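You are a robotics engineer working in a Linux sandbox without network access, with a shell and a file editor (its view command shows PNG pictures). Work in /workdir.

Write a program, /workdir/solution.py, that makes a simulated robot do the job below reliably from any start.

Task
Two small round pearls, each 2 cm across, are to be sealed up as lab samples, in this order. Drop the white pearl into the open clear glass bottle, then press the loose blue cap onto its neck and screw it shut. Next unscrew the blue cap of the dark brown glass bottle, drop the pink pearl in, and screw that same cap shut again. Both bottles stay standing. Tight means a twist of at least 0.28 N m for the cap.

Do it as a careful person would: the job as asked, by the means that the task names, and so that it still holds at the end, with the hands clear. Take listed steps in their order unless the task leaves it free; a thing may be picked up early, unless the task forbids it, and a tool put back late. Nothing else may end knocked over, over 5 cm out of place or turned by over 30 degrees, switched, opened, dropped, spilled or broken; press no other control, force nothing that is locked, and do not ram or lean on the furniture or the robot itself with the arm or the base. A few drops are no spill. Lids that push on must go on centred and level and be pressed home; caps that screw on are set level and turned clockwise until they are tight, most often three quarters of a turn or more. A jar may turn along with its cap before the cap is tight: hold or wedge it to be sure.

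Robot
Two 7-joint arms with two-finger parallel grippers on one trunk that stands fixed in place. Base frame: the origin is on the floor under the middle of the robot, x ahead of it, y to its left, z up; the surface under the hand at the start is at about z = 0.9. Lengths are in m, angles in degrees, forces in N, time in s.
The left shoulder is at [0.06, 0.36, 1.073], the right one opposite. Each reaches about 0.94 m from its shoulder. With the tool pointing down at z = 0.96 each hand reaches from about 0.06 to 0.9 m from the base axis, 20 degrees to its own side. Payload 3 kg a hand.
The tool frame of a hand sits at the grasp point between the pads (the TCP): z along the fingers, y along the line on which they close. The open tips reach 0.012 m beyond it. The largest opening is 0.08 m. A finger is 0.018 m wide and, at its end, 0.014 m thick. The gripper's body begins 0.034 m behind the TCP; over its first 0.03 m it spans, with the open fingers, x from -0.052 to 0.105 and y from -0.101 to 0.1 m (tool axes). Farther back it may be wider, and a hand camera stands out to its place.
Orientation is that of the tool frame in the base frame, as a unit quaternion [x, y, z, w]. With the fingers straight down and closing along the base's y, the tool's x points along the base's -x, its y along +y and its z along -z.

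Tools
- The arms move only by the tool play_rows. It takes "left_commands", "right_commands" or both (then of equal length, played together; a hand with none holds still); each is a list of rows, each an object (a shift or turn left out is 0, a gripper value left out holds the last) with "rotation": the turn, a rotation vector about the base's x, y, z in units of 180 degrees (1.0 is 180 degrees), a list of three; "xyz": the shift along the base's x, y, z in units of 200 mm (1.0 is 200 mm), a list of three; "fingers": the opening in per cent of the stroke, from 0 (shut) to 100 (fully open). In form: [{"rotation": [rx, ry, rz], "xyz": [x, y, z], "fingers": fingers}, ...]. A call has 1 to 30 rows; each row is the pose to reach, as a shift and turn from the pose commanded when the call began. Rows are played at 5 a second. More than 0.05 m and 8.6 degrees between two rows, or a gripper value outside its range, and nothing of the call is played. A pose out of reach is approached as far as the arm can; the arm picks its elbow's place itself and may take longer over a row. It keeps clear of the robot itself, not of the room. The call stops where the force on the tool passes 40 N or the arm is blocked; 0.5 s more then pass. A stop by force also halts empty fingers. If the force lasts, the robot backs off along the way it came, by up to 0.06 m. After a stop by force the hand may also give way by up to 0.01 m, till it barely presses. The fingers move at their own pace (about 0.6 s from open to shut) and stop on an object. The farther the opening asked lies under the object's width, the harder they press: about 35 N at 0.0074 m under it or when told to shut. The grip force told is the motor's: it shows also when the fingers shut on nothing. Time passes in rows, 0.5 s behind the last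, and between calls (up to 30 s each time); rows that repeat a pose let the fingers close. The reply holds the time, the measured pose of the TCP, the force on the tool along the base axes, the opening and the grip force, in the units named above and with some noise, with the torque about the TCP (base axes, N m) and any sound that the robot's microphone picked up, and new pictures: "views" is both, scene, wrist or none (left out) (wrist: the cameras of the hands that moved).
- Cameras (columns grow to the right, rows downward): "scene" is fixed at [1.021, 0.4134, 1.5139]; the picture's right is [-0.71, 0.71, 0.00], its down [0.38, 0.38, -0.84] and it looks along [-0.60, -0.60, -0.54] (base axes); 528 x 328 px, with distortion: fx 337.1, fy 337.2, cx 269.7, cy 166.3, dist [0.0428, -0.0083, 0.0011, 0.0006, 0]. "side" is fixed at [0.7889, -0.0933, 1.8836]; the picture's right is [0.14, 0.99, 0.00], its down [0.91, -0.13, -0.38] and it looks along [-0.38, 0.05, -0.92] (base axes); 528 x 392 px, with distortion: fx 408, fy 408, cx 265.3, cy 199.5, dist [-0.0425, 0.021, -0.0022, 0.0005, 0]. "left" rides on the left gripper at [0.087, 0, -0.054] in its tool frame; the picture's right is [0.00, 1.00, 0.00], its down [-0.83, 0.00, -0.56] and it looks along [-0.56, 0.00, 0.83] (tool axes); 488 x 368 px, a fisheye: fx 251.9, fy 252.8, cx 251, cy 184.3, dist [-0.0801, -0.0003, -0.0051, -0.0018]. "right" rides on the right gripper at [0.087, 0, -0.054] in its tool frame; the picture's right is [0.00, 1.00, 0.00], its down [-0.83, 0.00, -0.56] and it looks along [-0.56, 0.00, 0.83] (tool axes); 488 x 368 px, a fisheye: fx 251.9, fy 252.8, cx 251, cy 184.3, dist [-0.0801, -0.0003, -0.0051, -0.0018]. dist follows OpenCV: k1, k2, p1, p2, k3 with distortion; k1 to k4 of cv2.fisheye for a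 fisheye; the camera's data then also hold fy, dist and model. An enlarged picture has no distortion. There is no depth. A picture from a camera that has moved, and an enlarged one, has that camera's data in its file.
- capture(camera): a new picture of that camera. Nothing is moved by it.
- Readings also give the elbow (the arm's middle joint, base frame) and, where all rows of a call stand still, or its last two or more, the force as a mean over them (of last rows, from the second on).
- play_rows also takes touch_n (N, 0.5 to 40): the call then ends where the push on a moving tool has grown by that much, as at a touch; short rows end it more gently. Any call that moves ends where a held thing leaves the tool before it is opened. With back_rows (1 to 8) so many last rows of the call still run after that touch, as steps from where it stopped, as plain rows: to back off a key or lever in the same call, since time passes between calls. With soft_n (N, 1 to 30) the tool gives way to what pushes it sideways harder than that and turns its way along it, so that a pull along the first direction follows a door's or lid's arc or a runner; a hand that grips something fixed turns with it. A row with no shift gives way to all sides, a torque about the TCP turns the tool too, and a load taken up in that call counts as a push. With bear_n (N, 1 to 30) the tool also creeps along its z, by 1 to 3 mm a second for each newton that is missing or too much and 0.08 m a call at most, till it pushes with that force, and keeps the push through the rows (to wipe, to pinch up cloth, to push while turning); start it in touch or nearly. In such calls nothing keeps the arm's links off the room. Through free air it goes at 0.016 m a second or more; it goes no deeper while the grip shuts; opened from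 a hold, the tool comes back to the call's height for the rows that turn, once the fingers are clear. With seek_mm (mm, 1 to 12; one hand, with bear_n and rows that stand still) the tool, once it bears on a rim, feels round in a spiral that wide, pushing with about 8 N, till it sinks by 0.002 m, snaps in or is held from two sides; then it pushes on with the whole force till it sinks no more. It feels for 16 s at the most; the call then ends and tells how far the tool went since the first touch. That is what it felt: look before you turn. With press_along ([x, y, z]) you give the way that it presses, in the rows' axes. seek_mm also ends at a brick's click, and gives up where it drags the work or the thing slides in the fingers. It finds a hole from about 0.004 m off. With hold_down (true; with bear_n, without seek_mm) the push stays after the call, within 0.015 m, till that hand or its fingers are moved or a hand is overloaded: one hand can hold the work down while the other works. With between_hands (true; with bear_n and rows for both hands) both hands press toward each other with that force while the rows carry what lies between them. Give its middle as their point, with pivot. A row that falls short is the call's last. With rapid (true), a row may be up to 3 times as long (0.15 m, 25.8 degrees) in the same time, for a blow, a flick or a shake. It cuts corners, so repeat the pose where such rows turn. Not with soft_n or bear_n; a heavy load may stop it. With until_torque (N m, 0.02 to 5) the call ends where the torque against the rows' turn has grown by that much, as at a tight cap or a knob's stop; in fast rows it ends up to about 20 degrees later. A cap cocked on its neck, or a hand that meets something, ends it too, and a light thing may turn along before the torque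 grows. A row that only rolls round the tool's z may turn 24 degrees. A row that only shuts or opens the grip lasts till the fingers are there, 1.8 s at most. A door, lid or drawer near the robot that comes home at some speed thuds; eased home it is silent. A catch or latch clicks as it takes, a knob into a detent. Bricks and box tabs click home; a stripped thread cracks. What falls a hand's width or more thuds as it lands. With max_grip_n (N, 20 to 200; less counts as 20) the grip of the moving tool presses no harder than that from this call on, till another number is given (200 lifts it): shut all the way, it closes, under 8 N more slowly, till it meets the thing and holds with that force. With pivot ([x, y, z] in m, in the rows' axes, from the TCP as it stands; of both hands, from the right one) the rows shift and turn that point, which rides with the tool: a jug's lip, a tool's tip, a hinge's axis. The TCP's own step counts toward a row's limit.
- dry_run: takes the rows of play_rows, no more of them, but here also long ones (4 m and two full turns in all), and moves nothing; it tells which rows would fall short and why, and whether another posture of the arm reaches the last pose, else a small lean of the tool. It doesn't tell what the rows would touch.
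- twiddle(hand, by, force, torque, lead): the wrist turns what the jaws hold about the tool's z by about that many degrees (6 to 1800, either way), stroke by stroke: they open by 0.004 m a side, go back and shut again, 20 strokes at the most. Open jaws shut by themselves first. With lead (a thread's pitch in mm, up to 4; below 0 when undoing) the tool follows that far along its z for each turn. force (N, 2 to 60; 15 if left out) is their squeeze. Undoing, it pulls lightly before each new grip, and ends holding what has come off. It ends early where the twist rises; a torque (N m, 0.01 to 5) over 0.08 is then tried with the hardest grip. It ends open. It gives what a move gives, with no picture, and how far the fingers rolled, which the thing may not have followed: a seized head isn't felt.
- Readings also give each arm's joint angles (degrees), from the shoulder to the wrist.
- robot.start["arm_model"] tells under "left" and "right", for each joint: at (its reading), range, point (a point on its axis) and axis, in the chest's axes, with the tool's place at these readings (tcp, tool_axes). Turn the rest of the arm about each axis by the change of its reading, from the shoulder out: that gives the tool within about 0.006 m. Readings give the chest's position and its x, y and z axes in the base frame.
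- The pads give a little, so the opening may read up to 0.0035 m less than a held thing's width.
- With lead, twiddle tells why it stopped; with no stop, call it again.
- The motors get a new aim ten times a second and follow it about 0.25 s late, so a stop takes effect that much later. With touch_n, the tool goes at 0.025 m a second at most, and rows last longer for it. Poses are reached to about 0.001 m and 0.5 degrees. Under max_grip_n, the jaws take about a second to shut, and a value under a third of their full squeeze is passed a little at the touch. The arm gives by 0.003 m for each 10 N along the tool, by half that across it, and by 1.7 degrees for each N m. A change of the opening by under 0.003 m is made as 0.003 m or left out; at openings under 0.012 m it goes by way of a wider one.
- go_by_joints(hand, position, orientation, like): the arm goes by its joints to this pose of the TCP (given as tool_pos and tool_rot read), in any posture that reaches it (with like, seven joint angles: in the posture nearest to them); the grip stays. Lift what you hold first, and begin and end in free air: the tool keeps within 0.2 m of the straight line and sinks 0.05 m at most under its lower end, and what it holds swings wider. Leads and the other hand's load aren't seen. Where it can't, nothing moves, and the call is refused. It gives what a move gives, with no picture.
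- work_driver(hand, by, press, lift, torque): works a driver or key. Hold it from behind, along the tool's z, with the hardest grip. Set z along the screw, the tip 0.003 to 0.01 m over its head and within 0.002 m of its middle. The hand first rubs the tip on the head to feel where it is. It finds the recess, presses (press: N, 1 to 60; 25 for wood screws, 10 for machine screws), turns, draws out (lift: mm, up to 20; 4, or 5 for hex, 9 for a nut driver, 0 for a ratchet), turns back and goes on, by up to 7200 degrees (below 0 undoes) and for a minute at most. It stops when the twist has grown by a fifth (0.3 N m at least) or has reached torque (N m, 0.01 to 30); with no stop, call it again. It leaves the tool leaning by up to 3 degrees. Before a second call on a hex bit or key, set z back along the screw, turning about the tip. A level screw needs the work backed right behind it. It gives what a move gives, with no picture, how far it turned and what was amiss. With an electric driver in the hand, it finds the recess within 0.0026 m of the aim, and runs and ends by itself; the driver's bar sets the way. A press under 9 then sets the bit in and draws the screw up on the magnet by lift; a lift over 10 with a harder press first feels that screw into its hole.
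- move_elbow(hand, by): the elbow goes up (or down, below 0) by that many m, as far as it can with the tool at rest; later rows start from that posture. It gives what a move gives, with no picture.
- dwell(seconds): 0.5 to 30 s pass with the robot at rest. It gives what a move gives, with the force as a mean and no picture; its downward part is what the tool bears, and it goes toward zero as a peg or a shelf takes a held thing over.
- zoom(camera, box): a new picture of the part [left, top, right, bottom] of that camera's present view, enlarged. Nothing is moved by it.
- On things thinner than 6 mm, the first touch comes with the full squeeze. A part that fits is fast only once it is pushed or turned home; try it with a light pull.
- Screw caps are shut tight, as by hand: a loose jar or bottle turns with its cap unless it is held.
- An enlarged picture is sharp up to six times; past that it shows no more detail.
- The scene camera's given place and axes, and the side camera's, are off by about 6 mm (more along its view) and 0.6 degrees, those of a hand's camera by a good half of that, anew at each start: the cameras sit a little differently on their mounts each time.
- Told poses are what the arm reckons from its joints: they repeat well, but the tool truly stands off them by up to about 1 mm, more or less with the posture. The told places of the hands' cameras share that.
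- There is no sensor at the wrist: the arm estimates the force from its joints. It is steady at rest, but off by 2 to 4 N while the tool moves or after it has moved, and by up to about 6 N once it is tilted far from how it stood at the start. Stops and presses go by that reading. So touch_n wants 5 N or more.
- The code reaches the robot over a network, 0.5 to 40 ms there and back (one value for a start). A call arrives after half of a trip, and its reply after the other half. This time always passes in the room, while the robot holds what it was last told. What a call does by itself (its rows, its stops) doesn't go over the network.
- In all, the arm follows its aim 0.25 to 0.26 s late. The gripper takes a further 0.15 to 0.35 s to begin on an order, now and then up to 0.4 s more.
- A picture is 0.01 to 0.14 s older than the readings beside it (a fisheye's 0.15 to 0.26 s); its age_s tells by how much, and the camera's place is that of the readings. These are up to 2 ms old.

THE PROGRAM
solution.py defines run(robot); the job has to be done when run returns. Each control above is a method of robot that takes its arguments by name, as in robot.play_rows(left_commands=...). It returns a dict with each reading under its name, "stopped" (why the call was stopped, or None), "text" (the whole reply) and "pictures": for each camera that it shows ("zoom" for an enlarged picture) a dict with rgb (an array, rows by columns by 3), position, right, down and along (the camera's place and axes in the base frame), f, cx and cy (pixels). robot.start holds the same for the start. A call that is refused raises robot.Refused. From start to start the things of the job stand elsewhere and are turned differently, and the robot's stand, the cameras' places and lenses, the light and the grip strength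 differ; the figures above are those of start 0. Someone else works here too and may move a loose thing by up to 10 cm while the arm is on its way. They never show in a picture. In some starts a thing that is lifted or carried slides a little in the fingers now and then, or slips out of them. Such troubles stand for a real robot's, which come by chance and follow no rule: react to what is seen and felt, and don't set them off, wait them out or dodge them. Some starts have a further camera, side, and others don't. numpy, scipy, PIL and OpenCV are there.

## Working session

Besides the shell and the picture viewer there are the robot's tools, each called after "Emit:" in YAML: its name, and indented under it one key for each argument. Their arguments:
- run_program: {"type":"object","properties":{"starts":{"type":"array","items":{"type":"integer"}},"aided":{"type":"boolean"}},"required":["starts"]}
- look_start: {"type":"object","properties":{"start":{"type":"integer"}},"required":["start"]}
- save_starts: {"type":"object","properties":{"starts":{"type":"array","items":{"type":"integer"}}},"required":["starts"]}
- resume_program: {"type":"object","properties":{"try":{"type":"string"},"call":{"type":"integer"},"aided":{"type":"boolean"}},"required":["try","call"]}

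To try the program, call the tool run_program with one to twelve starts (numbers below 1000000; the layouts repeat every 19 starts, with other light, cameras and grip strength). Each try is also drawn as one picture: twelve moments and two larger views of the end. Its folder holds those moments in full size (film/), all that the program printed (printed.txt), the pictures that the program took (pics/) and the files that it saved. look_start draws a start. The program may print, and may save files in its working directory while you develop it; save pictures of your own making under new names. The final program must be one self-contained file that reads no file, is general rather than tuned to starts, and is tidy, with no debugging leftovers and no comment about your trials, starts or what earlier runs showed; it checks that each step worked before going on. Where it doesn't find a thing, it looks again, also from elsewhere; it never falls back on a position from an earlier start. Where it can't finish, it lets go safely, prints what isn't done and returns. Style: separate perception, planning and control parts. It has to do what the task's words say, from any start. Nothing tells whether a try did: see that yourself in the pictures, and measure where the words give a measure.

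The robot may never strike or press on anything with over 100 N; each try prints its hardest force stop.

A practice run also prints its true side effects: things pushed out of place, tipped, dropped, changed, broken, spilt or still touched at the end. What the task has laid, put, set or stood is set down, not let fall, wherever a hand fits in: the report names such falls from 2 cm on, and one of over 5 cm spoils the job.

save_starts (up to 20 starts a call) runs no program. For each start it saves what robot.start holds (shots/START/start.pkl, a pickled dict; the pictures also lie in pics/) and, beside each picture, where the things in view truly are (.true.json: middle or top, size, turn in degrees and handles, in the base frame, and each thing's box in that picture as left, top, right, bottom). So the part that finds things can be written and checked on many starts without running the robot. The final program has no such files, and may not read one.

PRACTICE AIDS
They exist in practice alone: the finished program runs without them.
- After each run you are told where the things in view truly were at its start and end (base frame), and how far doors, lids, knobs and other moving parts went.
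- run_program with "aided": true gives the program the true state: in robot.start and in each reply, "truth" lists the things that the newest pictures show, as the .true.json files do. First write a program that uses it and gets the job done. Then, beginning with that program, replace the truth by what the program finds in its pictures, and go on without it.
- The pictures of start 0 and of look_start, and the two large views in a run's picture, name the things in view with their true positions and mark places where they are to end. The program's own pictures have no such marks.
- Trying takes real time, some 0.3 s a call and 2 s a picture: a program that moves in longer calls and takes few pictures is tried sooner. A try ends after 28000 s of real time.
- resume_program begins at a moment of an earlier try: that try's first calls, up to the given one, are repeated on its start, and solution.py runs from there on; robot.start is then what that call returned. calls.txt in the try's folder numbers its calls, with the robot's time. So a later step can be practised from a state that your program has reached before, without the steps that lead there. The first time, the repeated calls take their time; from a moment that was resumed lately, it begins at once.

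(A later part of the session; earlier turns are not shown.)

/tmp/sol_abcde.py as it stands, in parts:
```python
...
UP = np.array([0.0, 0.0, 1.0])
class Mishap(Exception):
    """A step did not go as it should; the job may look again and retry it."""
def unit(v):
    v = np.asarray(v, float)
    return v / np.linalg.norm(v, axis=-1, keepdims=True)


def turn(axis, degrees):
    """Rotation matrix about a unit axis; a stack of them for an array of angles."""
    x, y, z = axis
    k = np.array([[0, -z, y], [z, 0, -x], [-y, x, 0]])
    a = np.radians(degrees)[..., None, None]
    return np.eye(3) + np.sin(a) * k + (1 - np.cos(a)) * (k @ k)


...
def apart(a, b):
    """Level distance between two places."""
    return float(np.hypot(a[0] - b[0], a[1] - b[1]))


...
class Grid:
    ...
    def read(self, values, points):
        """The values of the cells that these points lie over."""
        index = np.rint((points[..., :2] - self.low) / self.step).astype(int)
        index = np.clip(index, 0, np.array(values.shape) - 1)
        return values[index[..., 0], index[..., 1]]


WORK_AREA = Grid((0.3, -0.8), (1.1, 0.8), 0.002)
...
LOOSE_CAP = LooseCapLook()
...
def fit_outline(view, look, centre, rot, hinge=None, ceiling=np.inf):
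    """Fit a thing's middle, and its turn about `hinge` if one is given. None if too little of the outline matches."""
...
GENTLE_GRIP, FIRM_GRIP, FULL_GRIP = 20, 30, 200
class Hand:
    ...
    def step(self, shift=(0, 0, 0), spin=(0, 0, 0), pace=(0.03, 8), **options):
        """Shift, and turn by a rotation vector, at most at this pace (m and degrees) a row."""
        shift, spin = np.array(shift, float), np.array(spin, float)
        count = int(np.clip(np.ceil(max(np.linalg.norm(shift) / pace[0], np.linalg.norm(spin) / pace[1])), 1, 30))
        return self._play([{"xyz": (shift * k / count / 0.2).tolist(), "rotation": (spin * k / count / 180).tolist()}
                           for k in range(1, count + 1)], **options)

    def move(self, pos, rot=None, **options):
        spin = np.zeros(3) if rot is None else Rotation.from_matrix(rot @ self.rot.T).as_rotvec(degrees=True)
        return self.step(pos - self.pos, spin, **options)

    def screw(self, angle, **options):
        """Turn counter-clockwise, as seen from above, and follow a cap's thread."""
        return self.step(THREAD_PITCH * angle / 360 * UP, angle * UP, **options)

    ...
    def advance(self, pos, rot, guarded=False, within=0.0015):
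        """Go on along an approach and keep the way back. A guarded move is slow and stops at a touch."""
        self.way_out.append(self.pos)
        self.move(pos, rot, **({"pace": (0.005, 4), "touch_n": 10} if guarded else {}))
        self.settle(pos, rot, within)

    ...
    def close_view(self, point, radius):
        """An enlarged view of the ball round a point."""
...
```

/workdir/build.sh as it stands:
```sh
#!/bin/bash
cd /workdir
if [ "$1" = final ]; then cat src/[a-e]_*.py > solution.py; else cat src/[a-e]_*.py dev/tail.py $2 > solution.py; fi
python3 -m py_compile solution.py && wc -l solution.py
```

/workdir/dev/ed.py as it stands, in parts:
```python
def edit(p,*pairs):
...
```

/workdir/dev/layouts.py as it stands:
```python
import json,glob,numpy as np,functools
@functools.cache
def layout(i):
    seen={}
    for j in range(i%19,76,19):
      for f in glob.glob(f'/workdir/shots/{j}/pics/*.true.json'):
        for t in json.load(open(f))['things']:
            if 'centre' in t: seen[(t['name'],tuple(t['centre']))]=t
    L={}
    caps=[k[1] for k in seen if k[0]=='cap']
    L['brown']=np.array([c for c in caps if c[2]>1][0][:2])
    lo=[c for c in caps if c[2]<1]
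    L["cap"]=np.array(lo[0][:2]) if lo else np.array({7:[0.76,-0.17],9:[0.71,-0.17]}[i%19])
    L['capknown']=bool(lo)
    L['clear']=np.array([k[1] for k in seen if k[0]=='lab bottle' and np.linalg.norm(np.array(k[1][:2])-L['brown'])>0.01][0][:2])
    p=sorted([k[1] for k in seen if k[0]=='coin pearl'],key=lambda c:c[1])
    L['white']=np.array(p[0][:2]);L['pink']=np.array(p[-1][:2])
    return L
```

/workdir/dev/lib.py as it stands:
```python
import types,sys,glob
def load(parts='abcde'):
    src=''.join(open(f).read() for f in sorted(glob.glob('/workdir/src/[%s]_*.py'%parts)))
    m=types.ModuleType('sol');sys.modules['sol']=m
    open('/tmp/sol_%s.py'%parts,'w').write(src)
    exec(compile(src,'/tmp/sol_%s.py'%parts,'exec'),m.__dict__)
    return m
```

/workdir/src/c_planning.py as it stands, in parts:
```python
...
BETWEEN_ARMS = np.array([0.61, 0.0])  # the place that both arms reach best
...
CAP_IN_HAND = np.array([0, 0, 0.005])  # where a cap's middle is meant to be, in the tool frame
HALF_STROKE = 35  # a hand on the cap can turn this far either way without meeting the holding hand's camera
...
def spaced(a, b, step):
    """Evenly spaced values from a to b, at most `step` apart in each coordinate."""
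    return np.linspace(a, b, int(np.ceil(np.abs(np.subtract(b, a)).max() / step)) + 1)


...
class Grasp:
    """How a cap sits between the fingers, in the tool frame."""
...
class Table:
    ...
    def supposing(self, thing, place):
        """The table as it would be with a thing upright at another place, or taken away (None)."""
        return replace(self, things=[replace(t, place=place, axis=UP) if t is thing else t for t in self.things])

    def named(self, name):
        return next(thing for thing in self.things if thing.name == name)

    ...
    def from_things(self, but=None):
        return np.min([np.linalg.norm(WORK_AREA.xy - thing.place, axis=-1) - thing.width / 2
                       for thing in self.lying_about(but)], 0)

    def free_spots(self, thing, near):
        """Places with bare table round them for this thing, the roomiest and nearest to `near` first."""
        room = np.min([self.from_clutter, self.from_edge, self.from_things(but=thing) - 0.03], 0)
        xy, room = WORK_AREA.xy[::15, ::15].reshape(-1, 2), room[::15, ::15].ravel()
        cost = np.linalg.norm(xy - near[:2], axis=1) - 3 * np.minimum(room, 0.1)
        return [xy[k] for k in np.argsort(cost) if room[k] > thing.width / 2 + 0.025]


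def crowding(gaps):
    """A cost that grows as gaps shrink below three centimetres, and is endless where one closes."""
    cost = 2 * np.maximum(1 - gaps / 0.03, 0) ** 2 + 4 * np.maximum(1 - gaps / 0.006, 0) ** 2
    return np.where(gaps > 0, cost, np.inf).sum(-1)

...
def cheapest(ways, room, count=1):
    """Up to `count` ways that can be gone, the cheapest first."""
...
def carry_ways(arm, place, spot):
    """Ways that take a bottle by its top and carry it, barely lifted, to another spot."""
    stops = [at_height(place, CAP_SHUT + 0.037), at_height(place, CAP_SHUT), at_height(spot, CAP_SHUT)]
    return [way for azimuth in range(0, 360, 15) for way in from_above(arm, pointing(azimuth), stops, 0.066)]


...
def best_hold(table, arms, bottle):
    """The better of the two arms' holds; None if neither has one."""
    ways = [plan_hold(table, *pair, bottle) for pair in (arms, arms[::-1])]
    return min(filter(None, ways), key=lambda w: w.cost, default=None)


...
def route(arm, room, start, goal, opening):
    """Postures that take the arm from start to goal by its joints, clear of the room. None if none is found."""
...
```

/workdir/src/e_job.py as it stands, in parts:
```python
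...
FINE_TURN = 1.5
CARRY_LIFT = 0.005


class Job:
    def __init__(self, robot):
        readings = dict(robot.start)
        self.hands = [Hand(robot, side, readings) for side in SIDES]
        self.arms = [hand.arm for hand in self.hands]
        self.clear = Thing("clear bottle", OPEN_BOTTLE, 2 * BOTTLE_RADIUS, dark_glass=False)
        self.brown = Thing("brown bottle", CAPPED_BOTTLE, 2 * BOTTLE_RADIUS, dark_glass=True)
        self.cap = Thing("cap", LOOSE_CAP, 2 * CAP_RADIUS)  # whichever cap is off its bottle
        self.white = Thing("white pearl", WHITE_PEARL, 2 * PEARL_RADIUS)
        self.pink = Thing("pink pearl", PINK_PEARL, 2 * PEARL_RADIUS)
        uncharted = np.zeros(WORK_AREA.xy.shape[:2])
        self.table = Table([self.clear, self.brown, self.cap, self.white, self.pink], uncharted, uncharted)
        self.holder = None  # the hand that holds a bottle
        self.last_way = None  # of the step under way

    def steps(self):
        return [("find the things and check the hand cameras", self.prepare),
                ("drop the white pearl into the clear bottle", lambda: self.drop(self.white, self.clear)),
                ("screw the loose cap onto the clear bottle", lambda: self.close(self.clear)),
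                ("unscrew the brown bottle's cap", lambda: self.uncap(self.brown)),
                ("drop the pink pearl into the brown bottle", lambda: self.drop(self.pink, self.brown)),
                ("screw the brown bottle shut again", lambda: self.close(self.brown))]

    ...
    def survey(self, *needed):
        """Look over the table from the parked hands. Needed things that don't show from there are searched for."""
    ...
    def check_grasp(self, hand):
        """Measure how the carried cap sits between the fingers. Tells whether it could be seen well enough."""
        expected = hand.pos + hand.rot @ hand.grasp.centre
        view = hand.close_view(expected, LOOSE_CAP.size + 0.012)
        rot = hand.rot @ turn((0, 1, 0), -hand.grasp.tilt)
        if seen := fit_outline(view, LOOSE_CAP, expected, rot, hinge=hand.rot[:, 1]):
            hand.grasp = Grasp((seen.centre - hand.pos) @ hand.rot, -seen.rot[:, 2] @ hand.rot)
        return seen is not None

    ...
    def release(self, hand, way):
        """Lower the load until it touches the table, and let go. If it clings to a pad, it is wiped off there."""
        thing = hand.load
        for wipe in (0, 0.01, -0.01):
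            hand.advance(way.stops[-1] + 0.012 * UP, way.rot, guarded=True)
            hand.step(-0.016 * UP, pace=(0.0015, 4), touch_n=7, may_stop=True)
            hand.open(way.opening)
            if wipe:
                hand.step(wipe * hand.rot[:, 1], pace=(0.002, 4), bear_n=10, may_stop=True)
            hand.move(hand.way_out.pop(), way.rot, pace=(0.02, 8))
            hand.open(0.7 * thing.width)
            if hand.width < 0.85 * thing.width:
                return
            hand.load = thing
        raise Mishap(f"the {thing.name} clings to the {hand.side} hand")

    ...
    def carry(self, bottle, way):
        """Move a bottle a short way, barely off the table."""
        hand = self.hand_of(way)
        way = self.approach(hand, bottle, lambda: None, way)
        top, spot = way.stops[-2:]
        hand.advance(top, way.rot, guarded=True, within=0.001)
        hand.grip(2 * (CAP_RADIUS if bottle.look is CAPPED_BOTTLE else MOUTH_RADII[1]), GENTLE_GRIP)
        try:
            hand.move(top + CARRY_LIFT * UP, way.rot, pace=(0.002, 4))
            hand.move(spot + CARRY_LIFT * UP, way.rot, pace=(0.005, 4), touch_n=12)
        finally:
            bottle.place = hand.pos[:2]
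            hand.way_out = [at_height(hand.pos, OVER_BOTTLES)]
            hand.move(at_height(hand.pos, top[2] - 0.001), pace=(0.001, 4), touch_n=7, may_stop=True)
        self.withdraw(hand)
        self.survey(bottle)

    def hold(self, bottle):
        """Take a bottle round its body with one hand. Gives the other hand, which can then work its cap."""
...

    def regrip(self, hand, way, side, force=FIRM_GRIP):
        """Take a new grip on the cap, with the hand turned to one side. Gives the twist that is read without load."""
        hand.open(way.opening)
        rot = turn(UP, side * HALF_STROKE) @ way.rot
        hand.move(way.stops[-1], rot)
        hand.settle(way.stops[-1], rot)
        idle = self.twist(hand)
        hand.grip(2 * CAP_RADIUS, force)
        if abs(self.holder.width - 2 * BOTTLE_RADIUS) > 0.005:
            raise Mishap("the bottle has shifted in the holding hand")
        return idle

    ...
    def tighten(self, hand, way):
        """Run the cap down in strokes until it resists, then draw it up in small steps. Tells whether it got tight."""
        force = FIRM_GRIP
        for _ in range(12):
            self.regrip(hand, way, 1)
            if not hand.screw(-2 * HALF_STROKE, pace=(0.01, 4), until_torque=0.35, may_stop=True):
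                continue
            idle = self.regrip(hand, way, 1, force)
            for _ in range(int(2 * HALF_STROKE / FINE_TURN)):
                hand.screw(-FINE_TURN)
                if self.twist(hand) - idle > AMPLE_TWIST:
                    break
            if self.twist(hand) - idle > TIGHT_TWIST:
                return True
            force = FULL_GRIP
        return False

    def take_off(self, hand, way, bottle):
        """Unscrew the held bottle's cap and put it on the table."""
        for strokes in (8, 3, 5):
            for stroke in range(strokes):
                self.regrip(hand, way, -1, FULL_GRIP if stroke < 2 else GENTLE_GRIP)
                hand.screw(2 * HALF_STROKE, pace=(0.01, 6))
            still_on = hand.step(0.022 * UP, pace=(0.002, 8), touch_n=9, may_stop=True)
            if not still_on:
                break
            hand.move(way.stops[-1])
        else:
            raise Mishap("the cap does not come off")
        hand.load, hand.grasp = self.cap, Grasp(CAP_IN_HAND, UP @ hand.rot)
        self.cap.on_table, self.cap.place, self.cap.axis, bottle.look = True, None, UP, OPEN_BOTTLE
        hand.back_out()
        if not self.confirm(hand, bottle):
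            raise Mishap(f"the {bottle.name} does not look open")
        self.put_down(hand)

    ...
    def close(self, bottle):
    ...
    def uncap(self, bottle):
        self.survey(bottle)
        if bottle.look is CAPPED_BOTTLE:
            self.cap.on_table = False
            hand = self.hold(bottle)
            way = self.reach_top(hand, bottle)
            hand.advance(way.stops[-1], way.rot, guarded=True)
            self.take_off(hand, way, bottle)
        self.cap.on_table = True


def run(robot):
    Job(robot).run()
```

```bash
cd /workdir && cat dev/tail.py dev/ed.py dev/fake.py; ls dev runs
```

```text
# development logging
import pickle as _pk, time as _tm, traceback as _tb
_LOG = open("log.txt", "w")
_ST = {"n": 0, "truth": [], "t": 0, "looks": [], "seen": []}
_NAMES = {id(WHITE_PEARL): "white", id(PINK_PEARL): "pink", id(LOOSE_CAP): "cap", id(CAPPED_BOTTLE): "capped", id(OPEN_BOTTLE): "mouth", id(BOTTLED_PEARL): "inside"}
def _log(*a):
    print("[%d %.0fs]" % (_ST["n"], _ST["t"]), *a, file=_LOG, flush=True)
def _true(place, names):
    c = [t for t in _ST["truth"] if "centre" in t and t["name"] in names]
    return min(c, key=lambda t: apart(t["centre"], place), default=None)
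def _near(pos):
    return [(t["name"][:3], t["centre"], t["yaw"], t["tilt"]) for t in (_true(pos, [n]) for n in ("cap", "lab bottle")) if t and apart(t["centre"], pos) < 0.1]
class _Spy:
    def __init__(s, robot):
        s._r = robot; s.start = robot.start; s.Refused = robot.Refused
        for c in SIDES:
            if c not in s.start["pictures"]: s.start["pictures"][c] = robot.capture(camera=c)["pictures"][c]
    def __getattr__(s, name):
        def call(**kw):
            try:
                r = getattr(s._r, name)(**kw)
            except s.Refused as e:
                _log("REFUSED", name, e); raise
            _ST["n"] += 1; _ST["t"] = r.get("time_s", _ST["t"])
            if "truth" in r: _ST["truth"] = r["truth"]
            for t in r.get("truth", []):
                if "centre" in t and t["name"] in ("cap", "lab bottle", "coin pearl"): _ST["seen"].append((_ST["n"], t["name"], t["centre"], t["tilt"], t["yaw"]))
            if name in ("play_rows", "go_by_joints"):
                h = kw.get("hand") or ("left" if "left_commands" in kw else "right")
                R = Rotation.from_quat(r[h + "_tool_rot"]).as_matrix()
                opt = {k: v for k, v in kw.items() if k not in ("hand", "position", "orientation", "like", "left_commands", "right_commands")}
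                held = [t for t in r.get("truth", []) if "centre" in t and t["name"] in ("cap", "coin pearl") and np.linalg.norm(np.subtract(t["centre"], r[h + "_tool_pos"])) < 0.03 and r[h + "_grasp_force"] > 5]
                _log(name[:2], h[0], r[h + "_tool_pos"], "yaw %.1f" % np.degrees(np.arctan2(-R[0, 1], R[1, 1])), "F", r[h + "_wrist_force"], "Tz", r["left_ft_torque"][2], r["right_ft_torque"][2], "w", r[h + "_width"], "g", r[h + "_grasp_force"],
                     *["in %s t%d y%d" % ((1000 * np.subtract(t["centre"], r[h + "_tool_pos"]) @ R).round().astype(int), t["tilt"], t["yaw"]) for t in held],
                     ("q %s" % np.round(r[h + "_joint angles"]).astype(int).tolist()) if "like" in kw else "", ("OFF %s" % np.round(kw["like"]).astype(int).tolist()) if "like" in kw and np.abs(np.subtract(kw["like"], r[h + "_joint angles"])).max() > 15 else "",
                     opt or "", r.get("heard") or "", ("STOP " + r["stopped"][:150]) if r["stopped"] else "", {k: v for k, v in r.items() if "short" in k or "seek" in k or "sank" in k} or "")
            return r
        return call
def _wrap(cls, name, show=None):
    f = getattr(cls, name)
    def g(self, *a, **k):
        _log(">>", name, *[x.name if isinstance(x, Thing) else x.side for x in a if isinstance(x, (Thing, Hand))])
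        r = f(self, *a, **k)
        if show: _log("<<", name, show(self, r, *a))
        return r
    setattr(cls, name, g)
for _n in ("survey", "search", "pick", "put_down", "drop", "hold", "close", "seat", "uncap", "let_go", "carry", "peek", "take_off", "stand_up", "has_moved"):
    _wrap(Job, _n)
_wrap(Job, "calibrate", lambda s, r, h: "%s %s" % ((h.mount[:3] * 1000).round(1), np.degrees(h.mount[3:]).round(2)))
_wrap(Job, "tighten", lambda s, r, *a: "%s %s" % (r, _near(a[0].pos)))
_wrap(Job, "regrip", lambda s, r, *a: "idle %.2f %s" % (r, _near(a[0].pos)))
def _after_approach(s, r, hand, thing, *a):
    if hand.load in (s.white, s.pink):
        v = hand.close_view(hand.pos, 0.03)
        _ST["looks"].append(dict(call=_ST["n"], picture=v.picture, origin=v.origin, axes=v.axes, look="held_" + _NAMES[id(hand.load.look)], expected=hand.pos, rot=hand.rot, found=None, truth=_true(hand.pos, ["coin pearl"])))
    return "cost %.1f az %.0f tilt %.0f" % (r.cost, np.degrees(np.arctan2(-r.rot[0, 1], r.rot[1, 1])), np.degrees(np.arcsin(np.clip(r.rot[2, 0], -1, 1))))
_wrap(Job, "approach", _after_approach)
_measure = measure
def measure(view, look, expected, within):
    c = _measure(view, look, expected, within)
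    n = _NAMES.get(id(look), "?")
    t = _true(expected, {"white": ["coin pearl"], "pink": ["coin pearl"], "inside": ["coin pearl"], "mouth": ["lab bottle"]}.get(n, ["cap"]))
    if t and apart(t["centre"], expected) > 0.12: t = None
    _ST["looks"].append(dict(call=_ST["n"], picture=view.picture, origin=view.origin, axes=view.axes, look=n, expected=expected, within=within, found=c and c.centre, truth=t))
    _log("see", n, "exp", np.round(expected[:2], 4), "range %.2f" % np.linalg.norm(view.origin - expected), "NONE" if c is None else "%s dz %.1f sh %.2f" % (c.place.round(4), 1000 * c.rise, c.share), "axis %s" % look.axis(c, UP).round(2) if c and n == "cap" else "",
         "" if t is None else "true %s tilt %s" % (t["centre"], t["tilt"]), "" if t is None or c is None else "ERR %s" % (1000 * (c.place - t["centre"][:2])).round(1))
    return c
_grasp = Job.check_grasp
def _check_grasp(self, hand):
    close = hand.close_view
    views = []
    hand.close_view = lambda *a: views.append(close(*a)) or views[-1]
    r = _grasp(self, hand)
    del hand.close_view
    t = _true(hand.pos, ["cap"]); v = views[0]
    _ST["looks"].append(dict(call=_ST["n"], picture=v.picture, origin=v.origin, axes=v.axes, look="inhand", expected=hand.pos, rot=hand.rot, found=r or None, truth=t))
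    _log("inhand", r, (1000 * hand.grasp.centre).round(1), "tilt %.1f" % hand.grasp.tilt, "" if t is None else "true %s tilt %s" % ((1000 * (t["centre"] - hand.pos) @ hand.rot).round(1), t["tilt"]))
    return r
Job.check_grasp = _check_grasp
_print = print
def _main(robot):
    Job(robot).run()
def run(robot):
    def both(*a, **k):
        _print(*a, **k)
        if "file" not in k: _log("PRINT", *a)
    globals()["print"] = both
    t0 = _tm.time()
    try:
        _main(_Spy(robot))
    except Exception:
        both(_tb.format_exc())
    for l in _ST["looks"]:
        l["picture"] = {k: v for k, v in l["picture"].items()}
        l["picture"]["rgb"] = cv2.imencode(".png", l["picture"]["rgb"])[1]
    _pk.dump(_ST, open("looks.pkl", "wb"))
    _print("calls", _ST["n"], "robot time", _ST["t"], "real %.0f" % (_tm.time() - t0))
def edit(p,*pairs):
    p='/workdir/'+p
    s=open(p).read()
    for a,b in pairs:
        if isinstance(a,tuple):
            i=s.index(a[0]);j=s.index(a[1],i) if a[1] else len(s);s=s[:i]+b+s[j:]
        else:
            assert s.count(a)>=1,a
            s=s.replace(a,b)
    open(p,'w').write(s)
import types,os,pickle,time,numpy as np,sys
from scipy.spatial.transform import Rotation
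from lib import load
from layouts import layout
S=load()
class Robot:
    class Refused(Exception): pass
    def __init__(s,i):
        s.start=pickle.load(open(f'/workdir/shots/{i}/start.pkl','rb'))
        s.A={h:S.Arm(s.start,h) for h in S.SIDES}; s.q={h:s.A[h].at.copy() for h in S.SIDES}; s.w={h:0.08 for h in S.SIDES}; s.calls=0
    def reply(s):
        s.calls+=1
        r={'stopped':None}
        for h in S.SIDES:
            p,R=s.A[h].tool(s.q[h])
            r.update({h+'_tool_pos':p[0],h+'_tool_rot':Rotation.from_matrix(R[0]).as_quat(),h+'_joint angles':s.q[h],h+'_width':s.w[h],h+'_ft_torque':[0,0,0]})
        return r
    def dwell(s,seconds): return s.reply()
    def go_by_joints(s,hand,position,orientation,like): s.q[hand]=np.array(like); return s.reply()
    def play_rows(s,left_commands=None,right_commands=None,**kw):
        h='left' if left_commands else 'right'; A=s.A[h]
        p,R=A.tool(s.q[h]);p,R=p[0],R[0]
        for row in left_commands or right_commands:
            if row.get('fingers'): s.w[h]=row['fingers']*0.0008
            P=p+0.2*np.array(row.get('xyz',[0,0,0]));RR=Rotation.from_rotvec(np.pi*np.array(row.get('rotation',[0,0,0]))).as_matrix()@R
            for it in range(6):
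                Q=s.q[h]+np.vstack([np.zeros(7),np.eye(7)*0.01]);a,b=A.tool(Q)
                J=np.c_[(a[1:]-a[0]),Rotation.from_matrix(b[1:]@b[0].T).as_rotvec()].T/0.01
                e=np.r_[P-a[0],Rotation.from_matrix(RR@b[0].T).as_rotvec()]
                if np.abs(e).max()<1e-5: break
                s.q[h]=np.clip(s.q[h]+np.clip(np.linalg.pinv(J)@e,-15,15),A.low,A.high)
        return s.reply()
class Job(S.Job):
    def __init__(s,robot,L):
        super().__init__(robot); s.L=L; s.r=robot; s.notes=[]
        true={s.clear:L['clear'],s.brown:L['brown'],s.white:L['white'],s.pink:L['pink'],s.cap:L['cap']}
        for h in s.hands:
            def grip(width,force,h=h): robot.w[h.side]=width; h._steady=False; h.pause()
            h.grip=grip
            h.press=lambda f,h=h,**k:h.step((0,0,-0.021))
            h.close_view=lambda *a:None
        L0=layout(L['i'])
        for t,n in zip(s.table.things,('clear','brown','cap','white','pink')): t.place=L0[n]
        s.table.chart([S.View(robot.start['pictures'][c],np.zeros(6)) for c in S.SIDES])
        for t,p in true.items(): t.place=p
    def survey(s,*wanted): pass
    def sight(s,hand,look,place): return types.SimpleNamespace(look=look,place=np.array(place[:2]),rise=0)
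    def confirm(s,hand,thing): return True
    def has_moved(s,thing): return False
    def peek(s,hand,b):
        w=s.best_way(hand,S.peek_ways(hand.arm,b.place,hand.camera));s.travel(hand,w.postures[0]) if w else s.notes.append("NOPEEK");return True
    def check_grasp(s,hand): return True
    def tighten(s,hand,way):
        for k in range(3): s.regrip(hand,way,1); hand.screw(-70)
        return True
    def put_down(s,hand):
        t=hand.load;super().put_down(hand);a=t.axis
        if t is s.cap:
            s.notes.append('put %s lean %.0f'%(t.place.round(2),np.degrees(np.arccos(np.clip(a[2],-1,1)))))
            t.axis=S.UP if a[2]>0.6 else S.unit(a*(1,1,0))
    def calibrate(s,hand):
        b=min((s.clear,s.brown),key=lambda b:S.apart(b.place,hand.arm.shoulder))
        s.approach(hand,b,lambda:s.best_way(hand,S.calibration_ways(hand.arm,b.place),None)); s.withdraw(hand)
    def carry(s,b,w):
        p=b.place;t=time.time();super().carry(b,w);s.notes.append('CARRY %s %s->%s (%.0fs)'%(b.name[:5],p.round(2),b.place.round(2),time.time()-t))
    def approach(s,hand,thing,plan,way=None):
        t=time.time();w=super().approach(hand,thing,plan,way)
        z=w.rot[:,2];az=np.degrees(np.arctan2(-w.rot[0,1],w.rot[1,1]));tilt=np.degrees(np.arccos(np.clip(-z[2],-1,1)))
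        g=s.room(hand,thing);hg=g.hand_gaps(w.stops[-2:],w.rot,w.opening).min(0);ag=g.arm_gaps(hand.arm,w.postures).min(0)
        if tilt>10 or w.cost>6: s.notes.append('%s:%s az%d t%d c%.1f'%(hand.side[0],thing.name[:5],az,tilt,w.cost)+(' h%.0f a%.0f/%.0f'%(1000*min(hg[1],hg[5]),*(1000*ag[:2])) if tilt>80 else ''))
        return w
def shaken(i,rng):
    L=dict(layout(i),i=i)
    W={'clear':.035,'brown':.035,'white':.01,'pink':.01,'cap':.024}
    n=rng.choice(list(W),p=[.3,.3,.1,.15,.15])
    while True:
        a=rng.uniform(0,6.3);p=L[n]+rng.uniform(.04,.1)*np.array([np.cos(a),np.sin(a)])
        if 0.5+W[n]<p[0]<0.88 and all(np.linalg.norm(p-L[m])>W[n]+W[m]+0.02 for m in W if m!=n): break
    L[n]=p;return L,'%s->%s'%(n,p.round(2))
if __name__=='__main__':
    S.ATTEMPTS=1
    for i in map(int,sys.argv[1:]):
        L,note=(dict(layout(i),i=i),'') if i<19 else shaken(i%19,np.random.default_rng(i))
        r=Robot(i%76);L['i']=i%76%19 if i<76 else i%19;j=Job(r,L);t=time.time();print('==',i,i%19,note,end=' ');j.cap.axis={'0':S.UP,'1':-S.UP,'2':S.turn(S.UP,i*77.)[0]}[os.environ.get('FLIP','0')];j.run();print('  ',' | '.join(j.notes),'t %.0f'%(time.time()-t),flush=True)
dev:
e1.py
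e2.py
e3.py
ed.py
explib.py
fake.py
hook.py
joint.py
kin.py
layouts.py
lg.sh
lib.py
p1.py
p2.py
p3.py
reg.py
sweet.py
t1.py
t10.py
t11.py
t2.py
t3.py
t4.py
t5.py
t6.py
t7.py
t8.py
t9.py
tail.py
x_ref.py
x_roll.py
x_stick.py

runs:
002_start4
003_start9
004_start10
005_start10
006_start10
007_start10
008_start10
009_start10
013_start3
014_start3
015_start1
015_start3
016_start3
017_start0
017_start1
018_start1
019_start23
019_start26
019_start28
019_start37
020_start23
020_start26
020_start28
020_start37
021_start23
022_start23
023_start23
024_start23
025_start23
026_start40
026_start41
026_start42
026_start43
026_start44
026_start46
026_start48
026_start49
```

```bash
cd /workdir && cp -r src old/src_v4 && cd dev && cat > /tmp/e1.py <<'EOF'
from ed import edit
edit('src/e_job.py',
 # pull test first
 (('    def take_off(self, hand, way, bottle):','        hand.load, hand.grasp = self.cap, Grasp(CAP_IN_HAND, UP @ hand.rot)'),
 '''    def take_off(self, hand, way, bottle):
        """Unscrew the held bottle's cap, unless it sits loose already, and put it on the table."""
        self.regrip(hand, way, 0, GENTLE_GRIP)
        for grips in ([], [FULL_GRIP] * 2 + [GENTLE_GRIP] * 6, [GENTLE_GRIP] * 3, [FULL_GRIP] * 2 + [GENTLE_GRIP] * 6):
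            for force in grips:
                self.regrip(hand, way, -1, force)
                hand.screw(2 * HALF_STROKE, pace=(0.01, 6))
            still_on = hand.step(0.022 * UP, pace=(0.002, 8), touch_n=9, may_stop=True)
            if not still_on:
                break
            hand.move(way.stops[-1])
        else:
            raise Mishap("the cap does not come off")
'''),
 ('''        for _ in range(12):
            self.regrip(hand, way, 1)
''','''        for stroke in range(12):
            self.regrip(hand, way, 1, GENTLE_GRIP if stroke < 4 else FIRM_GRIP)
'''),
 ('def regrip(self, hand, way, side, force=FIRM_GRIP):','def regrip(self, hand, way, side, force):'),
 # slide
 (('        expected = hand.pos + hand.rot @ hand.grasp.centre\n','            hand.grasp = Grasp((seen.centre'),
 '''        expected = hand.pos + hand.rot @ hand.grasp.centre
        view = hand.close_view(expected, LOOSE_CAP.size + 0.012)
        rot = hand.rot @ turn((0, 1, 0), -hand.grasp.tilt)
        fits = [fit_outline(view, LOOSE_CAP, expected + hand.rot @ slide, rot, hand.rot[:, 1]) for slide in SLIDES]
        if seen := max(filter(None, fits), key=lambda fit: fit.share, default=None):
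'''),
 ('CARRY_LIFT = 0.005\n','CARRY_LIFT = 0.005\nSLIDES = ((0, 0, 0), (0, 0, 0.009), (0.008, 0, 0), (-0.008, 0, 0))  # of a cap between the fingers, in the tool frame\n'),
 ('''            hand.advance(way.stops[-1] + 0.012 * UP, way.rot, guarded=True)
            hand.step(-0.016 * UP, pace=(0.0015, 4), touch_n=7, may_stop=True)
''','''            hand.advance(way.stops[-1] + 0.024 * UP, way.rot, guarded=True)
            hand.step(-0.028 * UP, pace=(0.0015, 4), touch_n=7, may_stop=True)
'''),
 # put back
 ('''                ("screw the brown bottle shut again", lambda: self.close(self.brown))]''',
  '''                ("screw the brown bottle shut again", lambda: self.close(self.brown)),
                ("put back the bottles that had to be moved", self.put_back)]'''),
 ('''        top, spot = way.stops[-2:]
''','''        top, spot = way.stops[-2:]
        self.homes.setdefault(bottle, bottle.place)
'''),
 ('''        self.last_way = None  # of the step under way
''','''        self.last_way = None  # of the step under way
        self.homes = {}  # where the bottles that were carried off stood before
'''),
 ('''        self.cap.on_table = True


def run''','''        self.cap.on_table = True

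    def put_back(self):
        for bottle, home in reversed(self.homes.items()):
            self.survey(bottle)
            if apart(bottle.place, home) > 0.02:
                ways = plan_carries(self.table, self.arms, bottle, home)
                if not ways:
                    raise Mishap(f"there is no free way back for the {bottle.name}")
                self.carry(bottle, min(ways, key=lambda way: way.cost))
            if apart(bottle.place, home) > 0.02:
                raise Mishap(f"the {bottle.name} is not yet where it stood")


def run'''),
)
EOF
PYTHONPATH=. python3 /tmp/e1.py; grep -n "def plan_carry" -A 22 ../src/c_planning.py | head -30; cat reg.py | head -40; cat joint.py | head -30
```

```text
530:def plan_carry(table, arms, bottle, cap):
531-    """A way to carry a bottle, over bare table, to a spot nearby where it can be held and worked."""
532-    clear = np.min([table.from_clutter, table.from_edge, table.from_things(but=bottle)], 0)
533-    spots = [spot for spot in table.free_spots(bottle, (bottle.place + BETWEEN_ARMS) / 2)
534-             if apart(spot, bottle.place) > 0.04 and WORK_AREA.read(
535-                 clear, spaced(bottle.place, spot, 0.01)[3:]).min() > BOTTLE_RADIUS + 0.012]
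536-    for scene in (table, table.supposing(cap, None)):  # if need be, the cap is moved out of the way afterwards
537-        choices = []
538-        for spot in spots[:20]:
539-            after = scene.supposing(bottle, spot)
540-            carries = [way for arm, other in (arms, arms[::-1])
541-                       for way in cheapest(carry_ways(arm, bottle.place, spot), table.room(other, other.rest, bottle))]
542-            if carries and (hold := best_hold(after, arms, after.named(bottle.name))):
543-                choices += [replace(way, cost=way.cost + hold.cost + 20 * apart(spot, bottle.place)) for way in carries]
544-            if len(choices) >= 6:
545-                break
546-        if choices:
547-            return min(choices, key=lambda w: w.cost)
548-    return None
549-
550-
551-def route(arm, room, start, goal, opening):
552-    """Postures that take the arm from start to goal by its joints, clear of the room. None if none is found."""
# regression on logged looks: reg.py kinds runs...
from t4 import *
import collections
LK={'white':m.WHITE_PEARL,'pink':m.PINK_PEARL,'cap':m.LOOSE_CAP,'capped':m.CAPPED_BOTTLE,'mouth':m.OPEN_BOTTLE,'inside':m.BOTTLED_PEARL}
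kinds=sys.argv[1].split(',');rows=collections.defaultdict(list)
for run in sys.argv[2:]:
    done=set()
    for l in looks(run):
        k=l['look']
        if k not in kinds: continue
        key=(k,tuple(l['origin'].round(2)),tuple(l['expected'].round(2)))
        if key in done: continue
        done.add(key)
        v=view(l);s=m.measure(v,LK[k],l['expected'],l.get('within',0.02));t=l['truth'];r=np.linalg.norm(v.origin-l['expected'])
        there=t is not None and m.apart(t['centre'],l['expected'])<0.015 and (k!='capped' or t['centre'][2]>1)
        if s is None and (there or l['found'] is not None): print('MISS',run,l['call'],k,'r%.2f'%r,'before',l['found'] is not None)
        if s is not None and l['found'] is None: print('new',run,l['call'],k,'r%.2f sh %.2f'%(r,s.share),there)
        if s is not None and there:
            old=l['found'] is not None and 1000*(l['found'][2]-LK[k].height)
            rows[k,'near' if r<0.2 else 'mid' if r<0.32 else 'far'].append((s.share,1000*s.rise,old or np.nan,1000*m.apart(s.place,t['centre']),l['call']>60))
            if s.share<0.72: print('low',run,l['call'],k,'r%.2f sh %.2f'%(r,s.share))
for k,R in sorted(rows.items()):
    R=np.array(R);C=R[R[:,4]>0]
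    if len(C): print(k,len(R),'share min %.2f med %.2f'%(R[:,0].min(),np.median(R[:,0])),'rise %.1f+-%.1f (old %.1f+-%.1f)'%(C[:,1].mean(),C[:,1].std(),np.nanmean(C[:,2]),np.nanstd(C[:,2])),'err med %.1f max %.1f'%(np.median(C[:,3]),C[:,3].max()))
import pickle,numpy as np,sys,cv2
sys.path.insert(0,'/workdir/dev')
from lib import load
from scipy.optimize import least_squares
m=load('ab')
def looks(run):
    S=pickle.load(open(f'/workdir/runs/{run}/looks.pkl','rb'))
    for l in S['looks']:
        l['picture']['rgb']=cv2.imdecode(l['picture']['rgb'],1)
    return S['looks']
if __name__=='__main__':
    L=looks(sys.argv[1])
    H={'mouth':1.036,'capped':1.029,'cap':0.913,'white':0.906,'pink':0.906}
    D=[]
    mounts={}
    for i,l in enumerate(L):
        if l['found'] is None or l['truth'] is None: continue
        f=l['found'][0] if l['look']=='inhand' else l['found']
        t=np.array(l['truth']['centre'],float)
        if l['look']=='mouth': t[2]=1.036
        if np.linalg.norm(t-f)>0.06 or l['truth']['tilt']>2: continue
        p=l['picture']
        ray=l['axes']@(f-l['origin'])
        told=np.array([p[a] for a in('right','down','along')])
        sh=told@(l['origin']-np.array(p['position']))
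        D.append((i,l,t,ray,sh))
    # which hand: by mount key / position
    for i,l,t,ray,sh in D:
        pos=l['picture']['position']
        l['hand']=0 if (pos[1]>0.1 or abs(sh[0]+0.0011)<0.0002) else 1
```

```bash
cd /workdir/dev && cat > /tmp/e2.py <<'EOF'
from ed import edit
edit('src/c_planning.py',
 (('def plan_carry(table, arms, bottle, cap):','def route('),
 '''def carries(table, arms, bottle, spot):
    """Each arm's best way to carry a bottle to a spot, if it has one."""
    return [way for arm, other in (arms, arms[::-1])
            for way in cheapest(carry_ways(arm, bottle.place, spot), table.room(other, other.rest, bottle))]


def plan_carry(table, arms, bottle, cap):
    """A way to carry a bottle to a spot nearby where it can be held and worked."""
    spots = table.free_spots(bottle, (bottle.place + BETWEEN_ARMS) / 2)
    spots = table.in_free_line(bottle, [spot for spot in spots if apart(spot, bottle.place) > 0.04])
    for scene in (table, table.supposing(cap, None)):  # if need be, the cap is moved out of the way afterwards
        choices = []
        for spot in spots[:20]:
            after = scene.supposing(bottle, spot)
            ways = carries(table, arms, bottle, spot)
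            if ways and (hold := best_hold(after, arms, after.named(bottle.name))):
                choices += [replace(way, cost=way.cost + hold.cost + 20 * apart(spot, bottle.place)) for way in ways]
            if len(choices) >= 6:
                break
        if choices:
            return min(choices, key=lambda w: w.cost)
    return None


def plan_return(table, arms, bottle, home):
    """A way to carry a bottle back to where it stood, or if need be to a spot a little short of that."""
    spots = [home + short * unit(bottle.place - home) for short in (0, 0.01, 0.02, 0.03)]
    for spot in table.in_free_line(bottle, spots):
        if ways := carries(table, arms, bottle, spot):
            return min(ways, key=lambda w: w.cost)
    return None


'''),
 ('''        return [xy[k] for k in np.argsort(cost) if room[k] > thing.width / 2 + 0.025]
''','''        return [xy[k] for k in np.argsort(cost) if room[k] > thing.width / 2 + 0.025]

    def in_free_line(self, thing, spots):
        """Those of the spots to which a thing can go straight over bare table."""
        room = np.min([self.from_clutter, self.from_edge, self.from_things(but=thing)], 0) - thing.width / 2
        return [spot for spot in spots if (WORK_AREA.read(room, spaced(thing.place, spot, 0.01)[3:]) > 0.012).all()]
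'''),
)
edit('src/e_job.py',
 (('    def put_back(self):','def run(robot)'),
 '''    def put_back(self):
        for bottle, home in reversed(self.homes.items()):
            self.survey(bottle)
            if apart(bottle.place, home) > NEAR_HOME and (way := plan_return(self.table, self.arms, bottle, home)):
                self.carry(bottle, way)
            if apart(bottle.place, home) > NEAR_HOME:
                raise Mishap(f"the {bottle.name} is not where it stood")


'''),
 ('CARRY_LIFT = 0.005\n','CARRY_LIFT = 0.005\nNEAR_HOME = 0.038  # a bottle that was carried off ends at most this far from where it stood\n'),
)
EOF
PYTHONPATH=. python3 /tmp/e2.py; cd ..; ./build.sh; cd dev; (python3 fake.py 1 5 2>&1 | tail -5) ; nproc; cat lib.py; cat t4.py | head -20
```

```text
1785 solution.py
    tight = self.tighten(hand, way)
  File "/workdir/dev/fake.py", line 54, in tighten
    for k in range(3): s.regrip(hand,way,1); hand.screw(-70)
                       ~~~~~~~~^^^^^^^^^^^^
TypeError: Job.regrip() missing 1 required positional argument: 'force'
2
import types,sys,glob
def load(parts='abcde'):
    src=''.join(open(f).read() for f in sorted(glob.glob('/workdir/src/[%s]_*.py'%parts)))
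    m=types.ModuleType('sol');sys.modules['sol']=m
    open('/tmp/sol_%s.py'%parts,'w').write(src)
    exec(compile(src,'/tmp/sol_%s.py'%parts,'exec'),m.__dict__)
    return m
import sys,cv2,numpy as np,glob,pickle
sys.path.insert(0,'/workdir/dev');sys.path.insert(0,'/workdir')
from joint import looks,m
def view(l,deg=None,seed=0):
    p=dict(l['picture'])
    if deg:
        gain,bl,noise=deg;rng=np.random.default_rng(seed)
        x=p['rgb'].astype(np.float32)*gain
        if bl: x=cv2.GaussianBlur(x,(0,0),bl)
        p['rgb']=np.clip(x+rng.normal(size=x.shape)*noise,0,255).round()
    v=m.View(p,np.zeros(6));v.origin,v.axes=l['origin'],l['axes'];return v
if __name__=='__main__':
  B=m.BOTTLED_PEARL
  for run in sys.argv[1:]:
    for l in looks(run):
        if l['look'].startswith('inside'):
            for deg in (None,(0.6,1.5,4),(1.15,0,2)):
                v=view(l,deg);e=m.at_height(l['expected'],B.height)
                g=m.Grid(e[:2]-0.06,e[:2]+0.06,0.001);lk=B.likeness(v.colours(g.points(B.height)),0.001)
                c=[(round(1000*m.apart(p,e)),round(float(g.read(lk,p)),2)) for p,_ in m.likely_places([v],B,g,5)]
```

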